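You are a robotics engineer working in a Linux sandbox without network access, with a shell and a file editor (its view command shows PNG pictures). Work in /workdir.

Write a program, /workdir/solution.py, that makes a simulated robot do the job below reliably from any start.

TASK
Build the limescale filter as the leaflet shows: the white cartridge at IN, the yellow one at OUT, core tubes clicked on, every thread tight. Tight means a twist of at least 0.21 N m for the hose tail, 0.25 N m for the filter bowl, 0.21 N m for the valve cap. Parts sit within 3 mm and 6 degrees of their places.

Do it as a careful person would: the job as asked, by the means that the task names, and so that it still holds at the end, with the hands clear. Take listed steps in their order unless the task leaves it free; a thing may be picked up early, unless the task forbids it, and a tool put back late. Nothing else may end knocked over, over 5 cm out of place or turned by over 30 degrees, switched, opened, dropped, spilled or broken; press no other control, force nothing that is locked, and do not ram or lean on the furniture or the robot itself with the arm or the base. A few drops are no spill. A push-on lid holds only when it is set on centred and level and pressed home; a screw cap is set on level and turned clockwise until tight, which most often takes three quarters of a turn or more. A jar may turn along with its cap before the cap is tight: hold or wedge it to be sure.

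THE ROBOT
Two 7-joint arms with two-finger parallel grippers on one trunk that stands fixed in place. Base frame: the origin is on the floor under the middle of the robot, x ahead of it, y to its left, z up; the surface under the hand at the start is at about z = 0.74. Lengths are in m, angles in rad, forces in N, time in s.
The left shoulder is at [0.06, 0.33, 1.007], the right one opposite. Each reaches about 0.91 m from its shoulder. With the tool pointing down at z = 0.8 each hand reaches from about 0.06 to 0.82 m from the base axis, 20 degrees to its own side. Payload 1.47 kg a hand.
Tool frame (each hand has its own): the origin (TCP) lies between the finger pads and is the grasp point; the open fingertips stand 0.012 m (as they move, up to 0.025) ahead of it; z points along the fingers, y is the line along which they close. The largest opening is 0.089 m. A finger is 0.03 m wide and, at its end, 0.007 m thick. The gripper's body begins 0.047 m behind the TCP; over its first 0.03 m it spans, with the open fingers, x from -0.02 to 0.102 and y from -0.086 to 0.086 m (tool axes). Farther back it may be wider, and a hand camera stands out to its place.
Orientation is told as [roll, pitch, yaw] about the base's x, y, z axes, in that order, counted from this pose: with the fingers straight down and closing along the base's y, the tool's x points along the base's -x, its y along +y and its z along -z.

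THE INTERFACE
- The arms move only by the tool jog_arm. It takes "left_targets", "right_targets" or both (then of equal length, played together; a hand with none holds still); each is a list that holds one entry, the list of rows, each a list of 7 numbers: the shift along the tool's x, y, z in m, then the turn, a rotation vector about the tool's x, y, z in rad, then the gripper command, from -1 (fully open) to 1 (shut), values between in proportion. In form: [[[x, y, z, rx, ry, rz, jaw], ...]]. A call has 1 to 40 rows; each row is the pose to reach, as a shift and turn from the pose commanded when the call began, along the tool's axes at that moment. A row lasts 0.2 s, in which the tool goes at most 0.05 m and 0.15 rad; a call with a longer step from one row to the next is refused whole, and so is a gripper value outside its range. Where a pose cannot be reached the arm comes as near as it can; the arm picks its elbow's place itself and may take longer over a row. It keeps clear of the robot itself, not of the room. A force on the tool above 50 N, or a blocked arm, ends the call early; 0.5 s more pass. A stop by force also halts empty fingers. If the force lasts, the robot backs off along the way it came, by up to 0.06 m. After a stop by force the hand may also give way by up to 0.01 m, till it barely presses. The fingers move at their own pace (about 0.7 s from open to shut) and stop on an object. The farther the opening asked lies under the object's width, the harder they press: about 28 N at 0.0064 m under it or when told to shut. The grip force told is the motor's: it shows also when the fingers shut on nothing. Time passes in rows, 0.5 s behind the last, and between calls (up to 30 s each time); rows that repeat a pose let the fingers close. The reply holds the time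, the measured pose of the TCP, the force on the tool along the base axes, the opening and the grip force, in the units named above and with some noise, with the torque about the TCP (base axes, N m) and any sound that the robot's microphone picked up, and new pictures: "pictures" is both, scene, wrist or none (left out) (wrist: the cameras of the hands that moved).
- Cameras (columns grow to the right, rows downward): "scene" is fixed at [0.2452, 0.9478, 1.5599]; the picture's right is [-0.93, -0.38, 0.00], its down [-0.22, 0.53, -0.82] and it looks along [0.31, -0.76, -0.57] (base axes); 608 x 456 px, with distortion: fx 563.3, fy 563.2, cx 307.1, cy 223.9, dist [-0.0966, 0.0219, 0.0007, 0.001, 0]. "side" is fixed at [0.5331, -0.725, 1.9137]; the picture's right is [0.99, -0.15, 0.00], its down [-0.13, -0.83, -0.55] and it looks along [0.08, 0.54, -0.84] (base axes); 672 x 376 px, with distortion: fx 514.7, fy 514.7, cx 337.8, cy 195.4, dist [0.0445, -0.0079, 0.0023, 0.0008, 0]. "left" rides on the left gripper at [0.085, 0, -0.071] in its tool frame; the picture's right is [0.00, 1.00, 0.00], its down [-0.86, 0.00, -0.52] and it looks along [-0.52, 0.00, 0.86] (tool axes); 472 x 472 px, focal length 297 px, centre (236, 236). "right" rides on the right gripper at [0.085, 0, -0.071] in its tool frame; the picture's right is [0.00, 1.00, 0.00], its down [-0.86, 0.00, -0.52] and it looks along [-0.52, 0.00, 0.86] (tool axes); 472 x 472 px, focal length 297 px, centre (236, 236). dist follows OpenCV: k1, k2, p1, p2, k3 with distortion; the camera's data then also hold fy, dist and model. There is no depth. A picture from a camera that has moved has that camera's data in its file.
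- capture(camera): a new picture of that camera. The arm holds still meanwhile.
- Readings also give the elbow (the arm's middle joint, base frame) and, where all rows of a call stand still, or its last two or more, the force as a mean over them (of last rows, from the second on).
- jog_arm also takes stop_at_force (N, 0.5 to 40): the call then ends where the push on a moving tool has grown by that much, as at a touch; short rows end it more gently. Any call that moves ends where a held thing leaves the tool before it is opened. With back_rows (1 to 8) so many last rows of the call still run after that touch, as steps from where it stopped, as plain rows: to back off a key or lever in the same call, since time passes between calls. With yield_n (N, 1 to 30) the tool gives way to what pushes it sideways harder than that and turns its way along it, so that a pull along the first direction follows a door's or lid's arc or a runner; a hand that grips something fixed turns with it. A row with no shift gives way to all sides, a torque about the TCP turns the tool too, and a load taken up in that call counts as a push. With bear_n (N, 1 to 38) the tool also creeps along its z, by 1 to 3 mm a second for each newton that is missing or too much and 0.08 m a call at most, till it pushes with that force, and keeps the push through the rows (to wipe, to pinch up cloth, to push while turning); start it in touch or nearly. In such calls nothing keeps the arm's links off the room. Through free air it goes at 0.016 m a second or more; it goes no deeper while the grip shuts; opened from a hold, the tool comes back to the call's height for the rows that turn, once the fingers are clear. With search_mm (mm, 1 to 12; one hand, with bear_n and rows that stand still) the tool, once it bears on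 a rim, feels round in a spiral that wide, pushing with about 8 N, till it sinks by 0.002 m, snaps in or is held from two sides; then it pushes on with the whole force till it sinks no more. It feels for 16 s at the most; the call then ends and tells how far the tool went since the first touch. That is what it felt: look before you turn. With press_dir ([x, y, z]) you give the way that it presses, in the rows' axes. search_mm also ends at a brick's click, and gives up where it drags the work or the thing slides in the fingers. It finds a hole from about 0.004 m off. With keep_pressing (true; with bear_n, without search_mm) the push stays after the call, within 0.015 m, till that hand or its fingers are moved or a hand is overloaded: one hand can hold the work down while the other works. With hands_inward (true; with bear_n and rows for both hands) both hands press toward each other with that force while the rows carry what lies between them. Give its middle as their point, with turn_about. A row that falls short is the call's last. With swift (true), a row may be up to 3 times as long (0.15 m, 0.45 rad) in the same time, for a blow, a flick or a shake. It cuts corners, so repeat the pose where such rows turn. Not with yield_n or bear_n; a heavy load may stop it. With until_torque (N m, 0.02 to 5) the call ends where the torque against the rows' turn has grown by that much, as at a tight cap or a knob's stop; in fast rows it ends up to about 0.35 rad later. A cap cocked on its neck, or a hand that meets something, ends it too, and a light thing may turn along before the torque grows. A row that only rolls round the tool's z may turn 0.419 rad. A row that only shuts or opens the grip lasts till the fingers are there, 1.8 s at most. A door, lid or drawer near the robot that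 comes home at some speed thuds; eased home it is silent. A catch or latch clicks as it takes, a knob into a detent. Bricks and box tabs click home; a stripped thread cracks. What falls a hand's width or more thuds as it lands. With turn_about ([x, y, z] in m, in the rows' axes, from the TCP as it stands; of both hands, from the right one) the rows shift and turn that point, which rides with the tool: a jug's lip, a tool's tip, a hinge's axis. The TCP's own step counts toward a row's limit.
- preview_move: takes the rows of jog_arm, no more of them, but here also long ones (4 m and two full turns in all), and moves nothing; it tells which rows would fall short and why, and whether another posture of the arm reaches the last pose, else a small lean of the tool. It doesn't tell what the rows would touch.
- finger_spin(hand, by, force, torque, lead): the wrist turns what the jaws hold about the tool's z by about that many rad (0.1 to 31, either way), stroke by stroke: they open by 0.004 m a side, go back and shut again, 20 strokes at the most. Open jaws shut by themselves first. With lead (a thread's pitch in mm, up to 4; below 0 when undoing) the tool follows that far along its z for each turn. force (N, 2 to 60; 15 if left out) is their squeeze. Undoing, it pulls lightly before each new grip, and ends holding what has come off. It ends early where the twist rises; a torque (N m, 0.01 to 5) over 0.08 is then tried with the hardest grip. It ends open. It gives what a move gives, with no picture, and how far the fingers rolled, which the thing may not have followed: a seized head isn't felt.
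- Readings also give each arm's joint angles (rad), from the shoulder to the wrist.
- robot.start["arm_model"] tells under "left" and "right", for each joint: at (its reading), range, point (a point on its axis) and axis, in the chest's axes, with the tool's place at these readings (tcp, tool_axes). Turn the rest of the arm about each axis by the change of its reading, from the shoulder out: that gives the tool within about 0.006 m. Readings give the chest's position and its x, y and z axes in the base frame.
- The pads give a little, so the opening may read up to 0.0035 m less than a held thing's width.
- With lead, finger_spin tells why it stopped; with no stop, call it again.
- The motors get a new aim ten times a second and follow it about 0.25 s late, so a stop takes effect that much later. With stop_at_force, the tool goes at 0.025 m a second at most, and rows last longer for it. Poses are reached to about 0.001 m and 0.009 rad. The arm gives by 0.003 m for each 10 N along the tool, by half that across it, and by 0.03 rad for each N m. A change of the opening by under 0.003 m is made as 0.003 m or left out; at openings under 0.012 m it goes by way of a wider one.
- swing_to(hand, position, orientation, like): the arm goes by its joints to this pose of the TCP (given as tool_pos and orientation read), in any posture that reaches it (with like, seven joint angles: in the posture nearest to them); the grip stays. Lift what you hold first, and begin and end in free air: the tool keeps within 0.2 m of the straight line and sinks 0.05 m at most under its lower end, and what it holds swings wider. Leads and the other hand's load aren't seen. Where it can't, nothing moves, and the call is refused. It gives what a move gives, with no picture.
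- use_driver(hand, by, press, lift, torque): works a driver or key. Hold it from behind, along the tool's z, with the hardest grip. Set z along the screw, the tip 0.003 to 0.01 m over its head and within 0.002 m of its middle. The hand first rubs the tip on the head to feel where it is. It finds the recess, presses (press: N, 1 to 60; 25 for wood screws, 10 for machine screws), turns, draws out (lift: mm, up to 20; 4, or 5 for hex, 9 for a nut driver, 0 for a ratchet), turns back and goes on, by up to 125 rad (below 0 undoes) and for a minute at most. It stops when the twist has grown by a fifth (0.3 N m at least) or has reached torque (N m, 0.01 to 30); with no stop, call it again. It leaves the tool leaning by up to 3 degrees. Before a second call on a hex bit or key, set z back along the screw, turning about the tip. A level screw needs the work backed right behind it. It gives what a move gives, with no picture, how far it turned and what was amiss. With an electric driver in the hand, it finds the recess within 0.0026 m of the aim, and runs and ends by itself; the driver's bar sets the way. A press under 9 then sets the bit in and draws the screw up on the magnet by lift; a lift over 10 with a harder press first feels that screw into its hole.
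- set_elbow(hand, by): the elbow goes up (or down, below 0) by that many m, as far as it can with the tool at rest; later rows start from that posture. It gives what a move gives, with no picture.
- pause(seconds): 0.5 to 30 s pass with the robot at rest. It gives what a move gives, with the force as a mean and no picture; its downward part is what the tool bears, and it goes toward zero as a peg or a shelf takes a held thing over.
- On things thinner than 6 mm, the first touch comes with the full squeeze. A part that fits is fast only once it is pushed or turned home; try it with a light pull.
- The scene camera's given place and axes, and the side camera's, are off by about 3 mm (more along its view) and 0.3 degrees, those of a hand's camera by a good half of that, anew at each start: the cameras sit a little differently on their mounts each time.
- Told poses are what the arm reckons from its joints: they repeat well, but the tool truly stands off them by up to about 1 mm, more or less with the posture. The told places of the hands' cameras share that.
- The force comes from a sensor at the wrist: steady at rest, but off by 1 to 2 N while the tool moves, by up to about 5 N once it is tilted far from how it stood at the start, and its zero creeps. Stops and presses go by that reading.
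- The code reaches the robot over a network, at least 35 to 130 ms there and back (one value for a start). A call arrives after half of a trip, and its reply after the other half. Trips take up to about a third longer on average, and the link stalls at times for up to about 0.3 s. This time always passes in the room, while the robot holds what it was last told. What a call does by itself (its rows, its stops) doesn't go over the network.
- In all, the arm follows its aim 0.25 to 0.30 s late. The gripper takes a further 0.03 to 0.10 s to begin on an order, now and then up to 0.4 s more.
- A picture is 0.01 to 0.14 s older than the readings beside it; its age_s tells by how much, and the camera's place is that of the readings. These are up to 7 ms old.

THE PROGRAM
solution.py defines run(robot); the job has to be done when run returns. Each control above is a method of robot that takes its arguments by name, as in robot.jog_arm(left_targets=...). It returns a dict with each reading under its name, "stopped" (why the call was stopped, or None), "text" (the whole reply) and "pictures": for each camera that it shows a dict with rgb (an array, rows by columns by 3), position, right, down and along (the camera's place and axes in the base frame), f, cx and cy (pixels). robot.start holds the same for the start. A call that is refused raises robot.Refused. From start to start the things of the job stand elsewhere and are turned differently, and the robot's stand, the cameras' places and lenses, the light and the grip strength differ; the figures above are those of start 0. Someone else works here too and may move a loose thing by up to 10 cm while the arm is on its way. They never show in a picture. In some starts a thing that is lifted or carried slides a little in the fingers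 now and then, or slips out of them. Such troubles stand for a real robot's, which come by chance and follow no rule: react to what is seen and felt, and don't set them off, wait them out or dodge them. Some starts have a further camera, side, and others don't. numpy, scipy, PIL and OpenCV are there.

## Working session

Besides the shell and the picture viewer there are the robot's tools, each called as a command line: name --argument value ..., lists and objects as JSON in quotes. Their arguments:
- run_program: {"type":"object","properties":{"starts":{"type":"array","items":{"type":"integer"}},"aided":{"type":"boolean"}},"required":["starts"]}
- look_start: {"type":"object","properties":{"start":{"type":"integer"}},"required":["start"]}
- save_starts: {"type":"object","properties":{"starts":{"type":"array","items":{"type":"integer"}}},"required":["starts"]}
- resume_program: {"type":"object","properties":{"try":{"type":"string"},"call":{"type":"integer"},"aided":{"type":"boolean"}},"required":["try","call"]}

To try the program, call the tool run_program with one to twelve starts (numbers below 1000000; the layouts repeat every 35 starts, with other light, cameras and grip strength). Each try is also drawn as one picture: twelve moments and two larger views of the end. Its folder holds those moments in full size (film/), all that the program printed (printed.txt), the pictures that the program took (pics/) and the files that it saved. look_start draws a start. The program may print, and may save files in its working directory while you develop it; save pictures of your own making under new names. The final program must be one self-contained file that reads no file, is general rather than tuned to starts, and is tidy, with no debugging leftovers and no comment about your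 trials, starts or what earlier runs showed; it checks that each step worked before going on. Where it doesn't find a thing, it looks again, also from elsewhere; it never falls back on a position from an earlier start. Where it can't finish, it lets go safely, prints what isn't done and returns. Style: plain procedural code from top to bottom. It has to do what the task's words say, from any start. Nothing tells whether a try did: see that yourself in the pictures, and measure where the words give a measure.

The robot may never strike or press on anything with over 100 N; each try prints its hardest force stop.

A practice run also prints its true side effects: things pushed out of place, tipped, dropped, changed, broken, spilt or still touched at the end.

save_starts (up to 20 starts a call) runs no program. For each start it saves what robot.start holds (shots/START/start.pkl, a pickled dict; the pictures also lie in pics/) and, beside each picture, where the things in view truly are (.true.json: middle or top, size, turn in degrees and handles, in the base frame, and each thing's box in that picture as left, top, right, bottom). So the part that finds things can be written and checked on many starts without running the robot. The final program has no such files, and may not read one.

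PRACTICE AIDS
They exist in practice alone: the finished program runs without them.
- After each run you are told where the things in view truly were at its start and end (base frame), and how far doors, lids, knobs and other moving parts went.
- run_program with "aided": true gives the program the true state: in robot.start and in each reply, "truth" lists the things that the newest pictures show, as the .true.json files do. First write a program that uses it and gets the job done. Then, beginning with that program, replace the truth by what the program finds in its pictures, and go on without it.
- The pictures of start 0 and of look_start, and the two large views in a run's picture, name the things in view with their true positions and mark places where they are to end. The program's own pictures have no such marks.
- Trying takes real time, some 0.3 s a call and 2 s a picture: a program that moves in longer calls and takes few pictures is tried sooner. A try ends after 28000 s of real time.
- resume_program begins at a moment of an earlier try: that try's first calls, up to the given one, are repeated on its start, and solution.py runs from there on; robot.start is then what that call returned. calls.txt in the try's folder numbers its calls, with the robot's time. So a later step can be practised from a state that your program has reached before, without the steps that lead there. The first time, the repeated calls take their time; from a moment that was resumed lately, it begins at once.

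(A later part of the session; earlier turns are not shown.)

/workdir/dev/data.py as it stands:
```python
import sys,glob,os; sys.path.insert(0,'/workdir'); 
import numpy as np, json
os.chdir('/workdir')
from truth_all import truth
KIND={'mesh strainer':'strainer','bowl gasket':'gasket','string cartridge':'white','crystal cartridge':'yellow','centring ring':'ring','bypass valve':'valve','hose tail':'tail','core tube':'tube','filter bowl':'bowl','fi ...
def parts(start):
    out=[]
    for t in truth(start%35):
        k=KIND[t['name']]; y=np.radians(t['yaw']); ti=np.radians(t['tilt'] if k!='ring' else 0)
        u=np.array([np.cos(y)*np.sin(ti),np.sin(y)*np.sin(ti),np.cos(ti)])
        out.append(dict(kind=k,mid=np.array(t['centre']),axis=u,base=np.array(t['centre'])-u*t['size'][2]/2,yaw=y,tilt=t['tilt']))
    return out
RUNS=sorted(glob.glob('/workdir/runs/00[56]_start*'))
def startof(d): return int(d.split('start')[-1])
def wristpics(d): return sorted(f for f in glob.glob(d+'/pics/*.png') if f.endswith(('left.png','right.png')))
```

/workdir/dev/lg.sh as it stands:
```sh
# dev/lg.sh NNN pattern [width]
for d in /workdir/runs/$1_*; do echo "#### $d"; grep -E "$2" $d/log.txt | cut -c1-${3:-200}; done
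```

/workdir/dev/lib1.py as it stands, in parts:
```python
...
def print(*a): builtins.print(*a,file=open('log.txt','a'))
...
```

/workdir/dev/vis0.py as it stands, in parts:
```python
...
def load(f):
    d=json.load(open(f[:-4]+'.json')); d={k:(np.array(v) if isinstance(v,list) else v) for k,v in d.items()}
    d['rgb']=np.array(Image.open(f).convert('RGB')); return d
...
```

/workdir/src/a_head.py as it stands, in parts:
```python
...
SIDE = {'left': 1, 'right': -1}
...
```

run_program --starts '[186,187,188,189,190,191,192,193]' --aided true

```text
start 186: the program ran to its end; ended at 520 s after 273 calls; force stops 0; side effects: none; picture: runs/027_start186/film.png
truly, at the start (base frame, m): filter head middle [0.651, 0.082, 0.772], turned -90.0 degrees; mesh strainer middle [0.498, 0.04, 0.758], turned 152.0 degrees; bowl gasket middle [0.64, 0.382, 0.757], turned -90.0 degrees; string cartridge middle [0.62, -0.149, 0.779], turned 128.0 degrees; centring ring middle [0.411, 0.365, 0.746], turned 28.0 degrees; mesh strainer middle [0.51, -0.029, 0.758], turned 17.0 degrees; bowl gasket middle [0.64, -0.218, 0.757], turned -90.0 degrees; crystal cartridge middle [0.647, 0.318, 0.779], turned 0.0 degrees; centring ring middle [0.435, -0.208, 0.746], turned -172.0 degrees; bypass valve middle [0.495, 0.171, 0.759], turned -110.0 degrees; hose tail middle [0.542, 0.047, 0.763], turned 173.0 degrees; core tube middle [0.555, 0.297, 0.784], turned -90.0 degrees; filter bowl middle [0.711, 0.273, 0.774], turned 93.0 degrees; hose tail middle [0.509, -0.102, 0.763], turned -14.0 degrees; core tube middle [0.555, -0.133, 0.784], turned -90.0 degrees; filter bowl middle [0.727, -0.263, 0.774], turned -165.0 degrees
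truly, at the end (base frame, m): filter head middle [0.651, 0.082, 0.772], turned -90.0 degrees; mesh strainer middle [0.498, 0.04, 0.758], turned 152.0 degrees; bowl gasket middle [0.64, 0.382, 0.757], turned -90.0 degrees; string cartridge middle [0.62, -0.149, 0.779], turned 128.0 degrees; centring ring middle [0.405, -0.126, 0.746], turned -106.0 degrees; mesh strainer middle [0.418, -0.024, 0.751], turned -139.0 degrees; bowl gasket middle [0.64, -0.218, 0.757], turned -90.0 degrees; crystal cartridge middle [0.647, 0.318, 0.779], turned 0.0 degrees; centring ring middle [0.435, -0.208, 0.746], turned -172.0 degrees; bypass valve middle [0.601, 0.1, 0.762], turned -122.0 degrees; hose tail middle [0.543, 0.053, 0.763], turned 84.0 degrees; core tube middle [0.555, 0.297, 0.784], turned -90.0 degrees; filter bowl middle [0.411, 0.259, 0.779], turned -19.0 degrees; hose tail middle [0.509, -0.101, 0.763], turned 75.0 degrees; core tube middle [0.555, -0.133, 0.784], turned -90.0 degrees; filter bowl middle [0.737, 0.026, 0.788], turned 94.0 degrees

start 187: the program ran to its end; ended at 265 s after 183 calls; force stops 0; side effects: none; picture: runs/027_start187/film.png
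truly, at the start (base frame, m): filter head middle [0.701, 0.032, 0.772], turned -90.0 degrees; mesh strainer middle [0.519, 0.076, 0.748], turned -89.0 degrees; bowl gasket middle [0.69, 0.332, 0.757], turned -90.0 degrees; string cartridge middle [0.68, -0.178, 0.779], turned -90.0 degrees; centring ring middle [0.613, 0.303, 0.753], turned -156.0 degrees; mesh strainer middle [0.599, 0.003, 0.758], turned -15.0 degrees; bowl gasket middle [0.69, -0.268, 0.757], turned -90.0 degrees; crystal cartridge middle [0.683, 0.216, 0.779], turned -4.0 degrees; centring ring middle [0.533, -0.319, 0.753], turned 41.0 degrees; bypass valve middle [0.551, 0.007, 0.759], turned -86.0 degrees; hose tail middle [0.445, 0.024, 0.756], turned 20.0 degrees; core tube middle [0.605, 0.247, 0.784], turned -90.0 degrees; filter bowl middle [0.765, 0.267, 0.786], turned -90.0 degrees; hose tail middle [0.554, -0.104, 0.762], turned 36.0 degrees; core tube middle [0.605, -0.183, 0.784], turned -90.0 degrees; filter bowl middle [0.797, -0.237, 0.774], turned 130.0 degrees
truly, at the end (base frame, m): filter head middle [0.701, 0.032, 0.772], turned -90.0 degrees; mesh strainer middle [0.519, 0.076, 0.748], turned -89.0 degrees; bowl gasket middle [0.69, 0.332, 0.757], turned -90.0 degrees; string cartridge middle [0.633, -0.232, 0.779], turned -95.0 degrees; centring ring middle [0.613, 0.303, 0.753], turned -156.0 degrees; mesh strainer middle [0.68, -0.072, 0.789], turned 69.0 degrees; bowl gasket middle [0.439, -0.089, 0.742], turned -147.0 degrees; crystal cartridge middle [0.683, 0.216, 0.779], turned -4.0 degrees; centring ring middle [0.533, -0.319, 0.753], turned 41.0 degrees; bypass valve middle [0.551, 0.007, 0.759], turned -86.0 degrees; hose tail middle [0.822, -0.113,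 0.76], turned -114.0 degrees; core tube middle [0.605, 0.247, 0.784], turned -90.0 degrees; filter bowl middle [0.765, 0.267, 0.786], turned -90.0 degrees; hose tail middle [0.553, -0.103, 0.762], turned 51.0 degrees; core tube middle [0.605, -0.183, 0.784], turned -90.0 degrees; filter bowl middle [0.442, -0.238, 0.779], turned -68.0 degrees

start 188: the program ran to its end; ended at 356 s after 205 calls; force stops 0; side effects: none; picture: runs/027_start188/film.png
truly, at the start (base frame, m): filter head middle [0.651, 0.082, 0.772], turned -90.0 degrees; mesh strainer middle [0.497, 0.22, 0.758], turned 162.0 degrees; bowl gasket middle [0.64, 0.382, 0.757], turned -90.0 degrees; string cartridge middle [0.63, -0.128, 0.779], turned -90.0 degrees; centring ring middle [0.541, 0.353, 0.753], turned -27.0 degrees; mesh strainer middle [0.526, 0.161, 0.758], turned -44.0 degrees; bowl gasket middle [0.64, -0.218, 0.757], turned -90.0 degrees; crystal cartridge middle [0.636, 0.313, 0.779], turned -87.0 degrees; centring ring middle [0.506, -0.189, 0.753], turned -40.0 degrees; bypass valve middle [0.504, 0.117, 0.759], turned -72.0 degrees; hose tail middle [0.377, 0.165, 0.756], turned -179.0 degrees; core tube middle [0.555, 0.297, 0.784], turned -90.0 degrees; filter bowl middle [0.716, 0.289, 0.774], turned 135.0 degrees; hose tail middle [0.506, -0.085, 0.763], turned 87.0 degrees; core tube middle [0.555, -0.133, 0.784], turned -90.0 degrees; filter bowl middle [0.715, -0.251, 0.774], turned 14.0 degrees
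truly, at the end (base frame, m): filter head middle [0.651, 0.082, 0.772], turned -90.0 degrees; mesh strainer middle [0.497, 0.22, 0.758], turned 162.0 degrees; bowl gasket middle [0.64, 0.382, 0.757], turned -90.0 degrees; string cartridge middle [0.752, 0.101, 0.764], turned -141.0 degrees; centring ring middle [0.41, 0.261, 0.746], turned -60.0 degrees; mesh strainer middle [0.526, 0.161, 0.758], turned -44.0 degrees; bowl gasket middle [0.64, -0.218, 0.757], turned -90.0 degrees; crystal cartridge middle [0.408, -0.254, 0.772], turned 94.0 degrees; centring ring middle [0.506, -0.189, 0.753], turned -40.0 degrees; bypass valve middle [0.504, 0.117, 0.759], turned -72.0 degrees; hose tail middle [0.377, 0.165, 0.756], turned -179.0 degrees; core tube middle [0.555, 0.297, 0.784], turned -90.0 degrees; filter bowl middle [0.474, 0.534, 0.779], turned 100.0 degrees; hose tail middle [0.507, -0.085, 0.763], turned 1.0 degrees; core tube middle [0.411, -0.075, 0.777], turned -125.0 degrees; filter bowl middle [0.394, 0.021, 0.779], turned 36.0 degrees

start 189: the program ran to its end; ended at 585 s after 313 calls; force stops 0; side effects: scale cartridge0 on the floor; picture: runs/027_start189/film.png
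truly, at the start (base frame, m): filter head middle [0.651, 0.082, 0.772], turned -90.0 degrees; mesh strainer middle [0.44, 0.219, 0.751], turned 131.0 degrees; bowl gasket middle [0.64, 0.382, 0.757], turned -90.0 degrees; string cartridge middle [0.625, -0.147, 0.779], turned -179.0 degrees; centring ring middle [0.441, 0.375, 0.746], turned -166.0 degrees; mesh strainer middle [0.522, 0.187, 0.758], turned -145.0 degrees; bowl gasket middle [0.64, -0.218, 0.757], turned -90.0 degrees; crystal cartridge middle [0.641, 0.269, 0.779], turned 30.0 degrees; centring ring middle [0.519, -0.245, 0.753], turned 164.0 degrees; bypass valve middle [0.53, -0.029, 0.759], turned 96.0 degrees; hose tail middle [0.419, 0.033, 0.756], turned 4.0 degrees; core tube middle [0.555, 0.297, 0.784], turned -90.0 degrees; filter bowl middle [0.715, 0.317, 0.786], turned -90.0 degrees; hose tail middle [0.724, -0.233, 0.763], turned 4.0 degrees; core tube middle [0.555, -0.133, 0.784], turned -90.0 degrees; filter bowl middle [0.725, -0.145, 0.774], turned 140.0 degrees
truly, at the end (base frame, m): filter head middle [0.651, 0.082, 0.772], turned -90.0 degrees; mesh strainer middle [0.44, 0.219, 0.751], turned 131.0 degrees; bowl gasket middle [0.64, 0.382, 0.757], turned -90.0 degrees; string cartridge middle [1.304, -0.242, 0.018], turned 72.0 degrees; centring ring middle [0.441, 0.375, 0.746], turned -166.0 degrees; mesh strainer middle [0.522, 0.187, 0.758], turned -145.0 degrees; bowl gasket middle [0.64, -0.218, 0.757], turned -90.0 degrees; crystal cartridge middle [0.586, -0.144, 0.765], turned -26.0 degrees; centring ring middle [0.407, -0.269, 0.746], turned -156.0 degrees; bypass valve middle [0.389, 0.161, 0.746], turned 46.0 degrees; hose tail middle [0.419, 0.033,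 0.756], turned 4.0 degrees; core tube middle [0.555, 0.297, 0.784], turned -90.0 degrees; filter bowl middle [0.647, 0.075, 0.816], turned -154.0 degrees; hose tail middle [0.724, -0.232, 0.763], turned 93.0 degrees; core tube middle [0.555, -0.133, 0.784], turned -90.0 degrees; filter bowl middle [0.405, -0.074, 0.779], turned 124.0 degrees

start 190: the program ran to its end; ended at 526 s after 309 calls; force stops 0; side effects: none; picture: runs/027_start190/film.png
truly, at the start (base frame, m): filter head middle [0.701, 0.082, 0.772], turned -90.0 degrees; mesh strainer middle [0.591, 0.108, 0.758], turned 97.0 degrees; bowl gasket middle [0.69, 0.382, 0.757], turned -90.0 degrees; string cartridge middle [0.781, -0.17, 0.779], turned 180.0 degrees; centring ring middle [0.578, 0.375, 0.753], turned -2.0 degrees; mesh strainer middle [0.545, 0.171, 0.758], turned -92.0 degrees; bowl gasket middle [0.69, -0.218, 0.757], turned -90.0 degrees; crystal cartridge middle [0.68, 0.292, 0.779], turned -90.0 degrees; centring ring middle [0.617, -0.29, 0.75], turned 39.0 degrees; bypass valve middle [0.461, 0.08, 0.752], turned -8.0 degrees; hose tail middle [0.543, 0.095, 0.763], turned -135.0 degrees; core tube middle [0.605, 0.297, 0.784], turned -90.0 degrees; filter bowl middle [0.765, 0.317, 0.786], turned -90.0 degrees; hose tail middle [0.764, -0.26, 0.763], turned -1.0 degrees; core tube middle [0.605, -0.133, 0.784], turned -90.0 degrees; filter bowl middle [0.544, -0.128, 0.774], turned -87.0 degrees
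truly, at the end (base frame, m): filter head middle [0.701, 0.082, 0.772], turned -90.0 degrees; mesh strainer middle [0.458, -0.076, 0.751], turned 19.0 degrees; bowl gasket middle [0.704, 0.069, 0.796], turned -120.0 degrees; string cartridge middle [0.781, -0.17, 0.779], turned 180.0 degrees; centring ring middle [0.578, 0.375, 0.753], turned -2.0 degrees; mesh strainer middle [0.43, 0.138, 0.748], turned 79.0 degrees; bowl gasket middle [0.69, -0.218, 0.757], turned -90.0 degrees; crystal cartridge middle [0.68, 0.292, 0.779], turned -90.0 degrees; centring ring middle [0.617, -0.291, 0.75], turned 40.0 degrees; bypass valve middle [0.469, 0.001, 0.752], turned -37.0 degrees; hose tail middle [0.403, 0.217, 0.764], turned 57.0 degrees; core tube middle [0.605, 0.297, 0.784], turned -90.0 degrees; filter bowl middle [0.765, 0.317, 0.786], turned -90.0 degrees; hose tail middle [0.765, -0.255, 0.763], turned 86.0 degrees; core tube middle [0.605, -0.133, 0.784], turned -90.0 degrees; filter bowl middle [0.441, -0.173, 0.779], turned -64.0 degrees

start 191: the program ran to its end; ended at 333 s after 205 calls; force stops 0; side effects: none; picture: runs/027_start191/film.png
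truly, at the start (base frame, m): filter head middle [0.651, -0.018, 0.772], turned -90.0 degrees; mesh strainer middle [0.425, 0.04, 0.751], turned -65.0 degrees; bowl gasket middle [0.64, 0.282, 0.757], turned -90.0 degrees; string cartridge middle [0.702, -0.249, 0.779], turned 66.0 degrees; centring ring middle [0.502, 0.26, 0.753], turned 53.0 degrees; mesh strainer middle [0.466, 0.014, 0.748], turned 91.0 degrees; bowl gasket middle [0.64, -0.318, 0.757], turned -90.0 degrees; crystal cartridge middle [0.63, 0.192, 0.779], turned -90.0 degrees; centring ring middle [0.424, -0.31, 0.746], turned -23.0 degrees; bypass valve middle [0.442, -0.101, 0.752], turned -175.0 degrees; hose tail middle [0.429, 0.121, 0.756], turned 1.0 degrees; core tube middle [0.555, 0.197, 0.784], turned -90.0 degrees; filter bowl middle [0.715, 0.217, 0.786], turned -90.0 degrees; hose tail middle [0.497, -0.2, 0.762], turned -89.0 degrees; core tube middle [0.555, -0.233, 0.784], turned -90.0 degrees; filter bowl middle [0.763, -0.332, 0.772], turned 79.0 degrees
truly, at the end (base frame, m): filter head middle [0.651, -0.018, 0.772], turned -90.0 degrees; mesh strainer middle [0.425, 0.04, 0.751], turned -65.0 degrees; bowl gasket middle [0.64, 0.282, 0.757], turned -90.0 degrees; string cartridge middle [0.769, -0.007, 0.764], turned 0.0 degrees; centring ring middle [0.502, 0.26, 0.753], turned 53.0 degrees; mesh strainer middle [0.466, 0.014, 0.748], turned 91.0 degrees; bowl gasket middle [0.656, -0.073, 0.795], turned -69.0 degrees; crystal cartridge middle [0.63, 0.192, 0.779], turned -90.0 degrees; centring ring middle [0.424, -0.31, 0.746], turned -23.0 degrees; bypass valve middle [0.442, -0.101, 0.752], turned -175.0 degrees; hose tail middle [0.401, -0.204, 0.764], turned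 8.0 degrees; core tube middle [0.53, 0.046, 0.754], turned 107.0 degrees; filter bowl middle [0.715, 0.217, 0.786], turned -90.0 degrees; hose tail middle [0.497, -0.2, 0.762], turned -89.0 degrees; core tube middle [0.555, -0.233, 0.784], turned -90.0 degrees; filter bowl middle [0.408, -0.42, 0.779], turned -80.0 degrees

start 192: the program ran to its end; ended at 169 s after 114 calls; force stops 0; side effects: scale bowl1 on the floor; picture: runs/027_start192/film.png
truly, at the start (base frame, m): filter head middle [0.651, 0.082, 0.772], turned -90.0 degrees; mesh strainer middle [0.408, 0.075, 0.751], turned -160.0 degrees; bowl gasket middle [0.64, 0.382, 0.757], turned -90.0 degrees; string cartridge middle [0.702, -0.219, 0.779], turned -4.0 degrees; centring ring middle [0.5, 0.357, 0.753], turned 72.0 degrees; mesh strainer middle [0.544, 0.101, 0.758], turned -150.0 degrees; bowl gasket middle [0.64, -0.218, 0.757], turned -90.0 degrees; crystal cartridge middle [0.63, 0.292, 0.779], turned -90.0 degrees; centring ring middle [0.529, -0.233, 0.753], turned -33.0 degrees; bypass valve middle [0.451, 0.086, 0.752], turned -17.0 degrees; hose tail middle [0.485, 0.162, 0.763], turned 179.0 degrees; core tube middle [0.555, 0.297, 0.784], turned -90.0 degrees; filter bowl middle [0.723, 0.308, 0.774], turned 113.0 degrees; hose tail middle [0.459, -0.055, 0.754], turned -160.0 degrees; core tube middle [0.555, -0.133, 0.784], turned -90.0 degrees; filter bowl middle [0.78, -0.226, 0.771], turned -34.0 degrees
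truly, at the end (base frame, m): filter head middle [0.651, 0.082, 0.772], turned -90.0 degrees; mesh strainer middle [0.408, 0.075, 0.751], turned -160.0 degrees; bowl gasket middle [0.64, 0.382, 0.757], turned -90.0 degrees; string cartridge middle [0.702, -0.219, 0.779], turned -4.0 degrees; centring ring middle [0.5, 0.357, 0.753], turned 72.0 degrees; mesh strainer middle [0.544, 0.101, 0.758], turned -150.0 degrees; bowl gasket middle [0.64, -0.218, 0.757], turned -90.0 degrees; crystal cartridge middle [0.63, 0.292, 0.779], turned -90.0 degrees; centring ring middle [0.529, -0.233, 0.753], turned -33.0 degrees; bypass valve middle [0.451, 0.086, 0.752], turned -17.0 degrees; hose tail middle [0.485, 0.157, 0.763], turned -97.0 degrees; core tube middle [0.555, 0.297, 0.784], turned -90.0 degrees; filter bowl middle [0.725, 0.309, 0.774], turned 42.0 degrees; hose tail middle [0.459, -0.055, 0.754], turned -160.0 degrees; core tube middle [0.555, -0.133, 0.784], turned -90.0 degrees; filter bowl middle [0.553, -0.574, 0.027], turned -130.0 degrees
Trouble: swing_to was refused: it found no way there; nothing moved.
Trouble: swing_to was refused: it found no way there; nothing moved.
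Trouble: swing_to was refused: it found no way there; nothing moved.
Trouble: swing_to was refused: it found no way there; nothing moved.
Trouble: swing_to was refused: it found no way there; nothing moved.
Trouble: swing_to was refused: it found no way there; nothing moved.
Trouble: swing_to was refused: it found no way there; nothing moved.
Trouble: swing_to was refused: it found no way there; nothing moved.
Stopped: the same step went wrong again and again.
Trouble: swing_to was refused: it found no way there; nothing moved.
Trouble: swing_to was refused: it found no way there; nothing moved.
Not done: valve at the valve port, strainer at the IN port, strainer at the OUT port, cap at the valve port, tail at the IN port, tail at the OUT port, gasket at the IN neck, gasket at the OUT neck, tube at the IN neck, tube at the OUT neck, white cartridge at the IN neck, yellow cartridge at the OUT neck, ring at the IN neck, ring at the OUT neck, bowl at the IN neck, bowl at the OUT neck.

start 193: the program ran to its end; ended at 330 s after 193 calls; force stops 0; side effects: none; picture: runs/027_start193/film.png
truly, at the start (base frame, m): filter head middle [0.651, 0.082, 0.772], turned -90.0 degrees; mesh strainer middle [0.416, 0.144, 0.751], turned 112.0 degrees; bowl gasket middle [0.64, 0.382, 0.757], turned -90.0 degrees; string cartridge middle [0.64, -0.13, 0.779], turned -104.0 degrees; centring ring middle [0.469, 0.362, 0.75], turned -5.0 degrees; mesh strainer middle [0.424, 0.029, 0.751], turned 1.0 degrees; bowl gasket middle [0.64, -0.218, 0.757], turned -90.0 degrees; crystal cartridge middle [0.604, 0.299, 0.779], turned 37.0 degrees; centring ring middle [0.496, -0.253, 0.753], turned 161.0 degrees; bypass valve middle [0.432, 0.203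, 0.752], turned -112.0 degrees; hose tail middle [0.42, 0.081, 0.756], turned 101.0 degrees; core tube middle [0.555, 0.297, 0.784], turned -90.0 degrees; filter bowl middle [0.715, 0.317, 0.786], turned -90.0 degrees; hose tail middle [0.445, -0.063, 0.755], turned -120.0 degrees; core tube middle [0.555, -0.133, 0.784], turned -90.0 degrees; filter bowl middle [0.742, -0.12, 0.774], turned 60.0 degrees
truly, at the end (base frame, m): filter head middle [0.651, 0.082, 0.772], turned -90.0 degrees; mesh strainer middle [0.416, 0.144, 0.751], turned 112.0 degrees; bowl gasket middle [0.64, 0.382, 0.757], turned -90.0 degrees; string cartridge middle [0.64, -0.13, 0.779], turned -104.0 degrees; centring ring middle [0.469, 0.362, 0.75], turned -5.0 degrees; mesh strainer middle [0.383, 0.29, 0.751], turned -151.0 degrees; bowl gasket middle [0.64, -0.218, 0.757], turned -90.0 degrees; crystal cartridge middle [0.604, 0.299, 0.779], turned 36.0 degrees; centring ring middle [0.496, -0.253, 0.753], turned 161.0 degrees; bypass valve middle [0.628, 0.039, 0.787], turned 145.0 degrees; hose tail middle [0.42, 0.081, 0.756], turned 101.0 degrees; core tube middle [0.555, 0.297, 0.784], turned -90.0 degrees; filter bowl middle [0.715, 0.317, 0.786], turned -90.0 degrees; hose tail middle [0.445, -0.063, 0.755], turned -120.0 degrees; core tube middle [0.555, -0.133, 0.784], turned -90.0 degrees; filter bowl middle [0.408, -0.317, 0.779], turned 117.0 degrees
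```

```bash
cd /workdir && sh dev/lg.sh 027 'found|DROP|RESULT|TROUBLE|REGRIP|heard|Error|END|REFUSED' 230 | sed 's/array(//g; s/found.\{150,\}/found .../; s/, .on head.*got/ got/; s/socket.*//' | grep -v "swing_to was refused"
```

```text
#### /workdir/runs/027_start186
[35 43s r140] found ...
[87 157s r379] DROP ring from [634.7  57.4 893.9] 
[96 167s r404] found tai(542.8,54.0,762.4 t91 y175 m1.04) rin(634.8,55.6,794.5 t36 y125 m1.22) missing []
[96 167s r404] RESULT ring true ([636.,  54., 798.]) got ['rin(634.8,55.6,794.5 t36 y125 m1.22)'] err 4.0
[109 194s r461] REGRIPPED ring
[120 219s r516] DROP bowl from [657.2  29.8 937.6] 
[130 236s r555] found whi(619.3,-146.1,778.7 m1.17) missing ['bowl']
[143 256s r614] found tub(556.1,-129.5,784.4 m1.04) rin(406.5,-125.6,745.9 m0.89) missing ['bowl']
[155 282s r681] found  missing ['bowl']
[155 282s r681] RESULT bowl true ([737.,  26., 788.]) got [] err None
[166 327s r743] DROP valve from [600.4  99.1 843.4] 
[177 344s r768] found val(600.4,101.6,759.0 m1.04) missing []
[186 353s r784] RESULT valve true ([601., 100., 762.]) got ['val(600.1,101.3,758.8 m1.04)'] err 3.6
[193 366s r808] TROUBLE the valve was met too early
[203 376s r831] found val(600.2,101.5,759.0 m1.09) missing []
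[221 400s r883] DROP strainer from [656.5 -35.8 842.6] 
[232 416s r922] found str(617.0,-34.0,792.9 t22 y-175 m0.87) missing ['bowl']
[246 443s r988] found  missing ['bowl']
[258 466s r1066] found tub(556.3,-133.5,784.1 m1.23) missing ['bowl']
[258 466s r1066] RESULT strainer true ([612., -34., 792.]) got ['str(617.0,-34.0,792.9 t22 y-175 m0.87)'] err 5.1
[273 520s r1157] REGRIPPED strainer
[273 520s r1157] END real 1157
#### /workdir/runs/027_start187
[34 41s r134] found ...
[80 120s r305] DROP strainer from [705.8 -85.8 843.7] 
[90 131s r329] found str(837.8,-46.4,809.7 t34 y170 m0.97) missing []
[99 142s r356] RESULT strainer true ([703., -83., 800.]) got ['str(841.2,-47.9,801.6 t36 y171 m0.97)'] err 142.6
[111 163s r402] DROP cap from [676.3  32.5 849.2] 
[121 173s r423] found cap(555.0,77.1,761.1 t86 y-93 m1.16) missing []
[121 173s r423] RESULT cap true None got ['cap(555.0,77.1,761.1 t86 y-93 m1.16)'] err None
[133 195s r471] DROP tail from [706.  -84.3 846.9] 
[143 205s r496] found tai(803.5,-113.8,773.0 t54 y-179 m0.83) missing []
[143 205s r496] RESULT tail true ([ 822., -113.,  760.]) got ['tai(803.5,-113.8,773.0 t54 y-179 m0.83)'] err 22.6
[156 228s r555] DROP gasket from [700.9 -46.5 839. ] 
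[166 238s r583] found gas(689.8,-47.4,799.3 m1.14) whi(633.5,-232.2,779.1 m1.13) missing []
[166 238s r583] RESULT gasket true ([689., -48., 799.]) got ['gas(689.8,-47.4,799.3 m1.14)'] err 1.0
[183 265s r647] REGRIPPED gasket
[183 265s r647] END real 647
#### /workdir/runs/027_start188
[33 44s r142] found ...
[93 175s r437] DROP tube from [655.5  30.  879.5] 
[105 195s r483] found tub(654.6,25.9,818.5 t14 y65 m1.12) missing []
[105 195s r483] RESULT tube true ([655.,  27., 819.]) got ['tub(654.6,25.9,818.5 t14 y65 m1.12)'] err 1.3
[118 223s r549] REGRIPPED tube
[127 239s r596]    NOTE heard: thud
[128 243s r600] DROP white cartridge from [651.4 101.3 928.6] 
[137 253s r625] found whi(751.2,99.9,766.9 t90 y129 m1.26) missing []
[137 253s r625] RESULT white cartridge true ([752., 101., 764.]) got ['whi(751.2,99.9,766.9 t90 y129 m1.26)'] err 3.3
[147 270s r671] DROP yellow cartridge from [654.  30. 930.] 
[156 281s r697] found yel(662.2,25.2,828.8 m1.06) missing []
[156 281s r697] RESULT yellow cartridge true ([663.,  26., 829.]) got ['yel(662.2,25.2,828.8 m1.06)'] err 1.1
[173 308s r765] REGRIPPED yellow cartridge
[182 323s r794] DROP ring from [638.1 165.  893.8] 
[191 334s r814] found rin(634.2,173.7,787.6 m1.20) missing []
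[191 334s r814] RESULT ring true ([635., 175., 787.]) got ['rin(634.2,173.7,787.6 m1.20)'] err 1.7
[205 356s r858] REGRIPPED ring
[205 356s r858] END real 858
#### /workdir/runs/027_start189
[33 42s r124] found ...
[59 112s r275] DROP yellow cartridge from [655.7  28.1 928.2] 
[61 112s r281]    NOTE heard: thud, thud
[68 122s r301] found yel(587.7,-143.4,764.3 t91 y64 m1.15) missing ['white cartridge']
[92 156s r381] found  missing ['white cartridge']
[104 175s r430] found whi(235.8,-442.9,811.1 t39 y145 m0.57) missing []
[114 202s r493] found  missing ['white cartridge']
[114 202s r493] RESULT yellow cartridge true ([ 586., -144.,  765.]) got ['yel(586.3,-145.6,764.4 t89 y65 m1.15)'] err 1.8
[125 233s r550] DROP ring from [656.4  26.4 894.9] 
[135 250s r587] found rin(653.0,23.7,802.9 t3 y-156 m1.18) whi(792.1,343.2,757.3 t94 y88 m0.77) missing []
[144 265s r619] found  missing ['white cartridge']
[156 282s r658] found  missing ['white cartridge']
[168 301s r706] found  missing ['white cartridge']
[168 301s r706] RESULT ring true ([651.,  23., 803.]) got ['rin(653.0,23.7,802.9 t3 y-156 m1.18)'] err 2.1
[182 336s r759] REGRIPPED ring
[191 354s r790] DROP bowl from [656.2 132.5 936.3] 
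[200 364s r815] found  missing ['white cartridge', 'bowl']
[212 384s r862] found  missing ['white cartridge', 'bowl']
[224 402s r920] found bow(815.1,24.9,767.5 t92 y-89 m0.66) missing ['white cartridge']
[234 438s r997] found  missing ['white cartridge', 'bowl']
[234 438s r997] RESULT bowl true ([647.,  75., 816.]) got [] err None
[245 477s r1065] DROP valve from [625.6  80.3 907. ] 
[255 492s r1094] found val(585.7,143.6,752.8 t93 y155 m1.22) missing ['white cartridge']
[277 517s r1153] found  missing ['white cartridge']
[289 536s r1196] found whi(798.3,-25.7,772.0 m0.65) missing []
[299 558s r1240] found  missing ['white cartridge']
[299 558s r1240] RESULT valve true ([585., 144., 753.]) got ['val(586.0,143.8,753.0 t96 y156 m1.22)'] err 1.1
[313 585s r1297] REGRIPPED valve
[313 585s r1297] END real 1297
#### /workdir/runs/027_start190
[36 45s r144] found ...
[62 110s r279] DROP valve from [676.6  81.3 842.7] 
[72 121s r306] found tai(545.3,90.8,761.3 t88 y-143 m1.05) val(674.6,84.5,792.9 t12 y-95 m0.89) missing []
[72 121s r306] RESULT valve true ([675.,  82., 793.]) got ['val(674.6,84.5,792.9 t12 y-95 m0.89)'] err 2.6
[85 143s r360] REGRIPPED valve
[95 163s r403] DROP strainer from [683.7  -5.9 849.5] 
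[105 173s r431] found str(679.5,-8.9,792.2 t15 y114 m1.00) missing []
[105 173s r431] RESULT strainer true ([678.,  -7., 792.]) got ['str(679.5,-8.9,792.2 t15 y114 m1.00)'] err 2.5
[120 202s r497] REGRIPPED strainer
[124 209s r508] TROUBLE the cap is not where it was
[138 223s r539] found cap(507.2,249.6,752.5 m1.20) missing []
[148 238s r578] DROP tail from [652.6 162.9 843.8] 
[158 248s r606] found tai(499.7,85.5,755.6 t97 y68 m1.22) str(815.7,15.5,818.7 t73 y101 m0.91) missing []
[178 274s r662] found  missing ['strainer']
[193 292s r714] found tai(766.7,-255.2,762.5 t90 y-5 m0.92) missing ['strainer']
[206 315s r768] found str(889.8,-177.8,791.3 t103 y143 m0.69) missing []
[216 341s r820] found str(252.4,-390.5,748.0 t82 y3 m0.62) missing []
[225 364s r864] found str(848.5,-218.5,791.6 t107 y142 m0.61) missing []
[234 390s r920] found str(293.8,-62.7,812.2 t109 y2 m0.60) missing []
[245 421s r975] RESULT tail true ([498.,  85., 755.]) got ['tai(497.7,85.0,754.7 t111 y74 m1.22)', 'tai(766.7,-255.2,762.5 t90 y-5 m0.92)'] err 0.4
[258 442s r1026] DROP gasket from [708.3  75.1 844. ] 
[268 453s r1051] found gas(703.2,69.8,795.8 t28 y49 m1.06) missing ['strainer']
[280 466s r1088] found  missing ['strainer']
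[292 482s r1140] found str(430.2,138.2,748.0 t89 y170 m1.02) missing []
[292 482s r1140] RESULT gasket true ([704.,  69., 796.]) got ['gas(703.2,69.8,795.8 t28 y49 m1.06)'] err 1.2
[309 526s r1226] REGRIPPED gasket
[309 526s r1226] END real 1226
#### /workdir/runs/027_start191
[33 44s r134] found ...
[53 85s r212] found  missing ['strainer']
[69 108s r258] found str(465.2,14.6,748.1 t91 y-178 m0.96) missing []
[93 158s r379] DROP tail from [ 656.1 -133.6  848.9] 
[103 168s r406] found tai(687.3,-189.0,763.4 t109 y82 m0.93) missing []
[103 168s r406] RESULT tail true ([ 686., -191.,  762.]) got ['tai(687.3,-189.0,763.4 t109 y82 m0.93)'] err 2.8
[115 193s r459] DROP gasket from [652.2 -59.2 840.6] 
[125 203s r486] found gas(657.1,-71.5,794.1 t26 y-68 m1.04) missing []
[125 203s r486] RESULT gasket true ([656., -73., 795.]) got ['gas(657.1,-71.5,794.1 t26 y-68 m1.04)'] err 2.1
[139 230s r558] REGRIPPED gasket
[151 256s r619]    NOTE heard: thud
[151 257s r619] DROP tube from [655.4  35.5 877.3] 
[161 267s r638] found tub(529.8,45.5,754.4 t93 y18 m1.02) missing []
[161 267s r638] RESULT tube true ([530.,  46., 754.]) got ['tub(529.8,45.5,754.4 t93 y18 m1.02)'] err 0.7
[172 291s r685] DROP white cartridge from [661.3  -1.1 928.9] 
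[181 301s r706] found  missing ['white cartridge']
[193 316s r738] found  missing ['white cartridge']
[205 332s r775] found whi(768.5,-4.8,765.3 t89 y90 m0.94) missing []
[205 332s r775] RESULT white cartridge true ([769.,  -7., 764.]) got ['whi(768.5,-4.8,765.3 t89 y90 m0.94)'] err 2.6
[205 332s r775] END real 775
#### /workdir/runs/027_start192
[36 46s r147] found ...
[45 76s r200] found  missing ['white cartridge']
[58 92s r239] found whi(703.6,-219.2,778.8 m0.90) missing []
[91 141s r370] REFUSED swing_to it found no way there; nothing moved
[91 141s r372] REFUSED swing_to it found no way there; nothing moved
[92 143s r380] REFUSED swing_to it found no way there; nothing moved
[93 144s r383] REFUSED swing_to it found no way there; nothing moved
[94 145s r387] REFUSED swing_to it found no way there; nothing moved
[95 146s r391] REFUSED swing_to it found no way there; nothing moved
[96 147s r395] REFUSED swing_to it found no way there; nothing moved
[97 148s r398] REFUSED swing_to it found no way there; nothing moved
[97 148s r401] REFUSED swing_to it found no way there; nothing moved
[98 150s r405] REFUSED swing_to it found no way there; nothing moved
[100 159s r438]    NOTE heard: thud, thud
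[104 168s r452] END real 452
#### /workdir/runs/027_start193
[34 41s r134] found ...
[83 147s r364] DROP bowl from [6.373e+02 4.000e-01 9.379e+02] 
[94 164s r402] found bow(515.9,-4.3,775.1 t91 y114 m1.23) missing []
[94 164s r402] RESULT bowl true ([517.,  -5., 774.]) got ['bow(515.9,-4.3,775.1 t91 y114 m1.23)'] err 1.7
[105 186s r447] DROP valve from [625.9  82.9 843.4] 
[116 203s r489] found val(626.3,39.9,788.1 t93 y-124 m0.95) missing []
[116 203s r489] RESULT valve true ([628.,  39., 787.]) got ['val(626.3,39.9,788.1 t93 y-124 m0.95)'] err 2.2
[131 233s r559] REGRIPPED valve
[141 252s r594] DROP strainer from [626.7 178.9 843.6] 
[151 264s r623] found str(625.1,185.9,794.3 t29 y-65 m0.95) missing []
[151 264s r623] RESULT strainer true ([628., 181., 792.]) got ['str(625.1,185.9,794.3 t29 y-65 m0.95)'] err 6.1
[165 292s r689] REGRIPPED strainer
[174 308s r721] DROP cap from [626.3  82.9 849. ] 
[184 318s r743] found cap(799.6,36.0,810.8 t64 y176 m1.16) missing []
[193 330s r768] RESULT cap true None got ['cap(798.9,38.7,807.0 t33 y-156 m1.16)'] err None
[193 330s r768] END real 768
```

```bash
cd /workdir && cut -c1-260 runs/027_start192/log.txt | head -60
```

```text
[0 0s r0] ===== survey
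[1 1s r3]    elbow right [ 1.5  -0.39 -0.9   2.01 -0.3   1.38 -2.44] [ 1.35 -0.33 -0.78  2.02 -0.23  1.36 -2.5 ]
[5 4s r12]    elbow right [ 1.44 -0.05 -0.84  1.98 -0.04  1.19 -2.81] [ 1.44 -0.05 -0.84  1.98 -0.04  1.19 -2.81]
[9 8s r22]    elbow left [ 0.64 -0.36 -0.76  2.2  -0.26  1.22 -2.62] [ 0.4  -0.3  -0.55  2.2  -0.17  1.21 -2.7 ]
[10 10s r24]    elbow right [ 1.06 -0.48 -0.87  2.22 -0.38  1.26 -2.51] [ 0.66 -0.34 -0.55  2.23 -0.19  1.21 -2.68]
[26 29s r75] mount left [0.6533 0.0814 4.7093] 0.89 [-0.3 -0.9 -2.   1.4  3.7 -0.2] sag -0.2
[36 46s r114] mount right [0.6566 0.0817 4.7129] 0.89 [-1.1  1.1 -0.9 -2.8  0.   1.8] sag -0.4
[36 46s r147] found tub(554.0,296.5,784.0 m1.28) rin(531.0,-232.9,752.8 m1.14) tub(556.9,-133.0,784.1 m1.13) gas(641.7,-218.0,756.8 m1.12) bow(721.9,307.2,772.9 t92 y113 m1.06) tai(461.4,-54.9,754.3 t109 y-92 m1.05) rin(499.1,357.0,752.3 m1.02) gas(639.0,381.5
[45 76s r194]    confirm whi(797.6,-29.9,772.0 m0.57) -> whi(813.7,-26.4,757.3 t89 y2) 0.21 3
[45 76s r200] found  missing ['white cartridge']
[45 76s r200] ===== find_missing
[52 86s r219]    elbow left [ 0.57 -0.48 -0.69  2.29 -0.31  1.24 -2.21] [ 0.48 -0.44 -0.61  2.29 -0.26  1.23 -2.25]
[58 92s r239] found whi(703.6,-219.2,778.8 m0.90) missing []
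[58 92s r239] ===== stand_bowls_up
[60 100s r254]    preview right hand would fall short: row 10, 11, 12 (row 10: joint 7 at its end (1 is at the shoulder); short by 0.011 m and 2.531 rad; another posture of the arm reaches the last pose)
[61 100s r257]    preview right hand would fall short: row 10, 11, 12 (row 10: joint 7 at its end (1 is at the shoulder); short by 0.011 m and 2.583 rad; another posture of the arm reaches the last pose)
[62 100s r259]    preview right hand would fall short: row 10, 11, 12 (row 10: joint 7 at its end (1 is at the shoulder); short by 0.012 m and 2.531 rad; another posture of the arm reaches the last pose)
[63 100s r261]    preview right hand would fall short: row 10, 11, 12 (row 10: joint 7 at its end (1 is at the shoulder); short by 0.01 m and 2.391 rad; another posture of the arm reaches the last pose)
[64 100s r264]    preview right hand would fall short: row 10, 11, 12 (row 10: joint 7 at its end (1 is at the shoulder); short by 0.009 m and 2.374 rad; another posture of the arm reaches the last pose)
[65 100s r267]    preview right hand would fall short: row 10, 11, 12 (row 10: joint 7 at its end (1 is at the shoulder); short by 0.01 m and 2.321 rad; another posture of the arm reaches the last pose)
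[66 100s r267] grip bow(782.4,-223.5,772.7 t94 y-27 m0.80) right merit 1.73 [ 771.5 -217.8  783.3] [-0.48 -0.09 -0.18] [-10.    0.   12.8] [-0.97  0.    0.26]
[68 104s r273]    again bow(782.4,-223.5,772.7 t94 y-27 m0.80) -> bow(781.6,-226.5,769.6 t95 y-31) 0.88
[71 112s r290]    closed 0.0517 [ 0.4  0.1 -0.4]
[73 113s r298]    preview right hand would fall short: row 10, 11, 12, 13, 14 (row 10: joint 7 at its end (1 is at the shoulder); short by 0.009 m and 1.728 rad; another posture of the arm reaches the last pose)
[74 113s r301]    preview right hand would fall short: row 10, 11, 12, 13, 14 (row 10: joint 7 at its end (1 is at the shoulder); short by 0.009 m and 1.693 rad; another posture of the arm reaches the last pose)
[75 113s r302] put [ 456.  -366.4  777.3] [-1.57 -0.28  0.  ]
[77 120s r314]    touched True [-0.3  0.7 -2.1]
[80 122s r322]    again bow(455.7,-379.3,765.4 t90 y-90) -> bow(460.1,-376.9,765.5 t91 y-91) 1.03
[81 122s r327]    preview right hand would fall short: row 10, 11 (row 10: joint 7 at its end (1 is at the shoulder); short by 0.0 m and 1.047 rad; another posture of the arm reaches the last pose)
[82 122s r329]    preview right hand would fall short: row 10, 11 (row 10: joint 2, 7 at its end (1 is at the shoulder); short by 0.003 m and 1.082 rad; another posture of the arm reaches the last pose)
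[83 122s r330] grip bow(460.1,-376.9,765.5 t91 y-91) right merit 4.84 [ 459.9 -389.5  775.7] [-1.59  0.68 -0.01] [ 3.5  0.  15.8] [-0.79  0.   -0.61]
[85 126s r336]    again bow(460.1,-376.9,765.5 t91 y-91) -> bow(460.0,-374.3,765.5 t92 y-91) 1.18
[89 135s r352]    closed 0.0517 [ 0.5 -0.1 -0.7]
[91 141s r370] REFUSED swing_to it found no way there; nothing moved
[91 141s r370] TROUBLE swing_to was refused: it found no way there; nothing moved
[91 141s r372] REFUSED swing_to it found no way there; nothing moved
[91 141s r372] TROUBLE swing_to was refused: it found no way there; nothing moved
[92 143s r378]    swing left [ 0.35  0.35 -0.84  1.6   0.27  1.31 -2.33] [-0.35  0.25 -0.    1.61 -0.    1.28 -2.14] 
[92 143s r380] REFUSED swing_to it found no way there; nothing moved
[92 143s r380] TROUBLE swing_to was refused: it found no way there; nothing moved
[93 144s r382]    swing left [-0.35  0.25 -0.    1.61 -0.    1.28 -2.14] [-0.34  0.25 -0.01  1.61  0.    1.28 -2.14] 
[93 144s r383] REFUSED swing_to it found no way there; nothing moved
[93 144s r383] TROUBLE swing_to was refused: it found no way there; nothing moved
[94 145s r386]    swing left [-0.34  0.25 -0.01  1.61  0.    1.28 -2.14] [-0.34  0.25 -0.01  1.61  0.    1.28 -2.14] 
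[94 145s r387] REFUSED swing_to it found no way there; nothing moved
[94 145s r387] TROUBLE swing_to was refused: it found no way there; nothing moved
[95 146s r390]    swing left [-0.34  0.25 -0.01  1.61  0.    1.28 -2.14] [-0.34  0.25 -0.01  1.61  0.    1.28 -2.14] 
[95 146s r391] REFUSED swing_to it found no way there; nothing moved
[95 146s r391] TROUBLE swing_to was refused: it found no way there; nothing moved
[96 147s r393]    swing left [-0.34  0.25 -0.01  1.61  0.    1.28 -2.14] [-0.34  0.25 -0.01  1.61  0.    1.28 -2.14] 
[96 147s r395] REFUSED swing_to it found no way there; nothing moved
[96 147s r395] TROUBLE swing_to was refused: it found no way there; nothing moved
[97 148s r398]    swing left [-0.34  0.25 -0.01  1.61  0.    1.28 -2.14] [-0.34  0.25 -0.01  1.61  0.    1.28 -2.14] 
[97 148s r398] REFUSED swing_to it found no way there; nothing moved
[97 148s r398] TROUBLE swing_to was refused: it found no way there; nothing moved
[97 148s r401] REFUSED swing_to it found no way there; nothing moved
[98 150s r404]    swing left [-0.34  0.25 -0.01  1.61  0.    1.28 -2.14] [-0.34  0.25 -0.01  1.61  0.    1.28 -2.14] 
[98 150s r405] REFUSED swing_to it found no way there; nothing moved
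[100 159s r438]    NOTE heard: thud, thud
[102 164s r441]    swing left [-0.34  0.25 -0.    1.61  0.    1.28 -2.14] [-0.34  0.25 -0.01  1.61  0.    1.28 -2.14] 
```

```bash
cd /workdir && sed -n 1,200p runs/027_start192/calls.txt | cut -c1-200 | sed -n '44,104p'; cd dev; cat > t31.py <<'EOF'
from off import *
import glob
run=sys.argv[1]
for f in sorted(glob.glob(f'/workdir/runs/{run}/lk/*.pkl')+glob.glob(f'/workdir/runs/{run}/st/*.pkl'),key=lambda f:f[-8:]):
    n=int(f[-8:-4])
    if not int(sys.argv[2])<=n<=int(sys.argv[3]): continue
    s=pickle.load(gzip.open(f) if '/st/' in f else open(f,'rb')); r=s['reply']
    print(n,*[f"{h} {np.round(r[h+'_tool_pos'],3)} {np.round(r[h+'_joint angles'],2)}" for h in SIDE])
EOF
python3 t31.py 027_start192 0 104
```

```text
44 75.9 s jog_arm
45 76.0 s capture
46 81.8 s jog_arm
47 82.0 s capture
48 82.3 s capture
49 84.5 s jog_arm
50 84.6 s capture
51 84.8 s capture
52 86.0 s set_elbow
53 89.0 s jog_arm
54 89.1 s capture
55 89.3 s capture
56 91.7 s jog_arm
57 91.8 s capture
58 92.0 s capture
59 99.7 s jog_arm
60 99.9 s preview_move
61 100.1 s preview_move
62 100.2 s preview_move
63 100.4 s preview_move
64 100.6 s preview_move
65 100.8 s preview_move
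66 101.0 s preview_move
67 104.1 s jog_arm
68 104.2 s capture
69 105.3 s jog_arm
70 110.2 s jog_arm
71 112.1 s jog_arm
72 113.3 s jog_arm
73 113.7 s preview_move
74 113.9 s preview_move
75 114.1 s preview_move
76 117.2 s jog_arm
77 119.9 s jog_arm
78 121.2 s jog_arm
79 122.3 s jog_arm
80 122.4 s capture
81 123.5 s preview_move
82 123.7 s preview_move
83 123.9 s preview_move
84 126.3 s jog_arm
85 126.5 s capture
86 127.6 s jog_arm
87 132.7 s jog_arm
88 133.8 s jog_arm
89 135.3 s jog_arm
90 137.1 s jog_arm
91 140.6 s jog_arm
92 143.0 s swing_to
93 144.0 s swing_to
94 145.0 s swing_to
95 146.0 s swing_to
96 147.0 s swing_to
97 148.0 s swing_to
98 149.6 s swing_to
99 159.2 s jog_arm
100 161.3 s jog_arm
101 162.7 s jog_arm
102 163.6 s swing_to
103 165.1 s jog_arm
104 168.5 s swing_to
0 left [0.443 0.132 1.051] [ 0.98 -0.18 -0.46  1.97 -0.08  1.34 -2.6 ] right [ 0.437 -0.155  1.054] [ 1.5  -0.39 -0.9   2.01 -0.3   1.38 -2.44]
3 left [0.45  0.175 1.   ] [ 0.93 -0.22 -0.51  2.15 -0.12  1.19 -2.74] right [ 0.45  -0.074  1.   ] [ 1.44 -0.05 -0.84  1.98 -0.04  1.19 -2.81]
4 left [0.45  0.175 1.   ] [ 0.93 -0.22 -0.51  2.15 -0.12  1.19 -2.74] right [ 0.45  -0.074  1.   ] [ 1.44 -0.05 -0.84  1.98 -0.04  1.19 -2.81]
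7 left [0.45  0.415 1.   ] [ 0.64 -0.36 -0.76  2.2  -0.26  1.22 -2.62] right [ 0.451 -0.315  1.   ] [ 1.06 -0.47 -0.87  2.22 -0.38  1.26 -2.51]
8 left [0.45  0.415 1.   ] [ 0.64 -0.36 -0.76  2.2  -0.26  1.22 -2.62] right [ 0.451 -0.315  1.   ] [ 1.06 -0.47 -0.87  2.22 -0.38  1.26 -2.51]
12 left [0.68  0.415 1.   ] [ 0.2   0.61 -0.52  1.18  0.29  1.43 -2.99] right [ 0.68  -0.316  1.   ] [ 0.4   0.59 -0.57  1.23  0.31  1.41 -3.01]
13 left [0.68  0.415 1.   ] [ 0.2   0.61 -0.52  1.18  0.29  1.43 -2.99] right [ 0.68  -0.316  1.   ] [ 0.4   0.59 -0.57  1.23  0.31  1.41 -3.01]
15 left [0.66  0.175 1.   ] [ 0.51  0.55 -0.38  1.23  0.2   1.39 -2.94] right [ 0.66  -0.075  0.999] [ 0.61  0.74 -0.41  0.93  0.27  1.52 -2.95]
16 left [0.66  0.175 1.   ] [ 0.51  0.55 -0.38  1.23  0.2   1.39 -2.94] right [ 0.66  -0.075  0.999] [ 0.61  0.74 -0.41  0.93  0.27  1.52 -2.95]
20 left [0.649 0.082 0.931] [ 0.63  0.65 -0.35  1.26  0.22  1.26 -2.86] right [ 0.577 -0.519  1.006] [ 0.38  0.36 -0.88  1.6   0.3   1.31 -2.34]
23 left [0.651 0.082 0.93 ] [ 0.79  0.72 -0.62  1.25  0.41  1.3  -1.45] right [ 0.578 -0.518  1.006] [ 0.38  0.36 -0.88  1.6   0.3   1.31 -2.34]
26 left [0.649 0.082 0.929] [ 0.92  0.79 -0.85  1.25  0.57  1.34 -0.03] right [ 0.577 -0.518  1.006] [ 0.38  0.36 -0.88  1.6   0.3   1.31 -2.34]
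30 left [0.578 0.519 1.008] [ 0.36  0.35 -0.85  1.6   0.27  1.31 -2.32] right [0.614 0.055 0.927] [ 0.79  0.83 -0.34  0.98  0.25  1.37 -2.85]
33 left [0.578 0.519 1.008] [ 0.36  0.35 -0.85  1.6   0.27  1.31 -2.33] right [0.614 0.054 0.93 ] [ 0.88  0.87 -0.56  0.96  0.42  1.41 -1.41]
36 left [0.578 0.519 1.008] [ 0.36  0.35 -0.85  1.6   0.27  1.31 -2.32] right [0.615 0.055 0.93 ] [ 0.98  0.94 -0.8   0.94  0.62  1.47  0.01]
39 left [0.578 0.519 1.008] [ 0.36  0.35 -0.85  1.6   0.27  1.31 -2.32] right [ 0.685 -0.075  0.95 ] [ 0.74  0.93 -0.8   0.88  0.61  1.52  0.02]
42 left [0.578 0.519 1.008] [ 0.36  0.35 -0.85  1.6   0.27  1.31 -2.32] right [ 0.686 -0.075  0.951] [ 0.68  0.89 -0.64  0.88  0.49  1.48 -1.43]
45 left [0.578 0.519 1.008] [ 0.36  0.35 -0.85  1.6   0.27  1.31 -2.32] right [ 0.685 -0.076  0.95 ] [ 0.58  0.85 -0.41  0.89  0.3   1.45 -2.86]
45 left [0.578 0.519 1.008] [ 0.36  0.35 -0.85  1.6   0.27  1.31 -2.32] right [ 0.685 -0.076  0.95 ] [ 0.58  0.85 -0.41  0.89  0.3   1.45 -2.86]
47 left [0.419 0.175 1.   ] [ 0.91 -0.31 -0.45  2.23 -0.14  1.2  -2.36] right [ 0.42  -0.075  1.   ] [ 1.02 -0.12 -0.39  2.07 -0.05  1.18 -2.44]
48 left [0.419 0.175 1.   ] [ 0.91 -0.31 -0.45  2.23 -0.14  1.2  -2.36] right [ 0.42  -0.075  1.   ] [ 1.02 -0.12 -0.39  2.07 -0.05  1.18 -2.44]
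50 left [0.42  0.416 0.999] [ 0.57 -0.48 -0.69  2.29 -0.31  1.24 -2.21] right [ 0.418 -0.315  1.   ] [ 0.72 -0.48 -0.57  2.33 -0.27  1.24 -2.23]
51 left [0.42  0.416 0.999] [ 0.57 -0.48 -0.69  2.29 -0.31  1.24 -2.21] right [ 0.418 -0.315  1.   ] [ 0.72 -0.48 -0.57  2.33 -0.27  1.24 -2.23]
54 left [0.65  0.415 1.001] [ 0.34  0.5  -0.67  1.38  0.32  1.37 -2.67] right [ 0.65  -0.314  0.999] [ 0.56  0.5  -0.73  1.4   0.33  1.36 -2.67]
55 left [0.65  0.415 1.001] [ 0.34  0.5  -0.67  1.38  0.32  1.37 -2.67] right [ 0.65  -0.314  0.999] [ 0.56  0.5  -0.73  1.4   0.33  1.36 -2.67]
57 left [0.63  0.175 0.999] [ 0.66  0.45 -0.52  1.41  0.22  1.34 -2.61] right [ 0.629 -0.076  1.001] [ 0.77  0.6  -0.55  1.19  0.3   1.43 -2.64]
58 left [0.63  0.175 0.999] [ 0.66  0.45 -0.52  1.41  0.22  1.34 -2.61] right [ 0.629 -0.076  1.001] [ 0.77  0.6  -0.55  1.19  0.3   1.43 -2.64]
58 left [0.63  0.175 0.999] [ 0.66  0.45 -0.52  1.41  0.22  1.34 -2.61] right [ 0.629 -0.076  1.001] [ 0.77  0.6  -0.55  1.19  0.3   1.43 -2.64]
68 left [0.577 0.519 1.006] [ 0.35  0.35 -0.84  1.6   0.28  1.31 -2.33] right [ 0.773 -0.218  0.846] [ 0.49  0.98 -0.55  1.07  0.39  1.04 -2.65]
80 left [0.577 0.519 1.006] [ 0.35  0.35 -0.84  1.6   0.28  1.31 -2.33] right [ 0.456 -0.365  0.836] [ 1.62  0.42 -1.57  2.49  0.22  0.68 -1.7 ]
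85 left [0.577 0.519 1.006] [ 0.35  0.35 -0.84  1.6   0.27  1.31 -2.33] right [ 0.459 -0.389  0.836] [ 1.52 -0.55 -1.91  2.3   0.13  0.92 -2.03]
```

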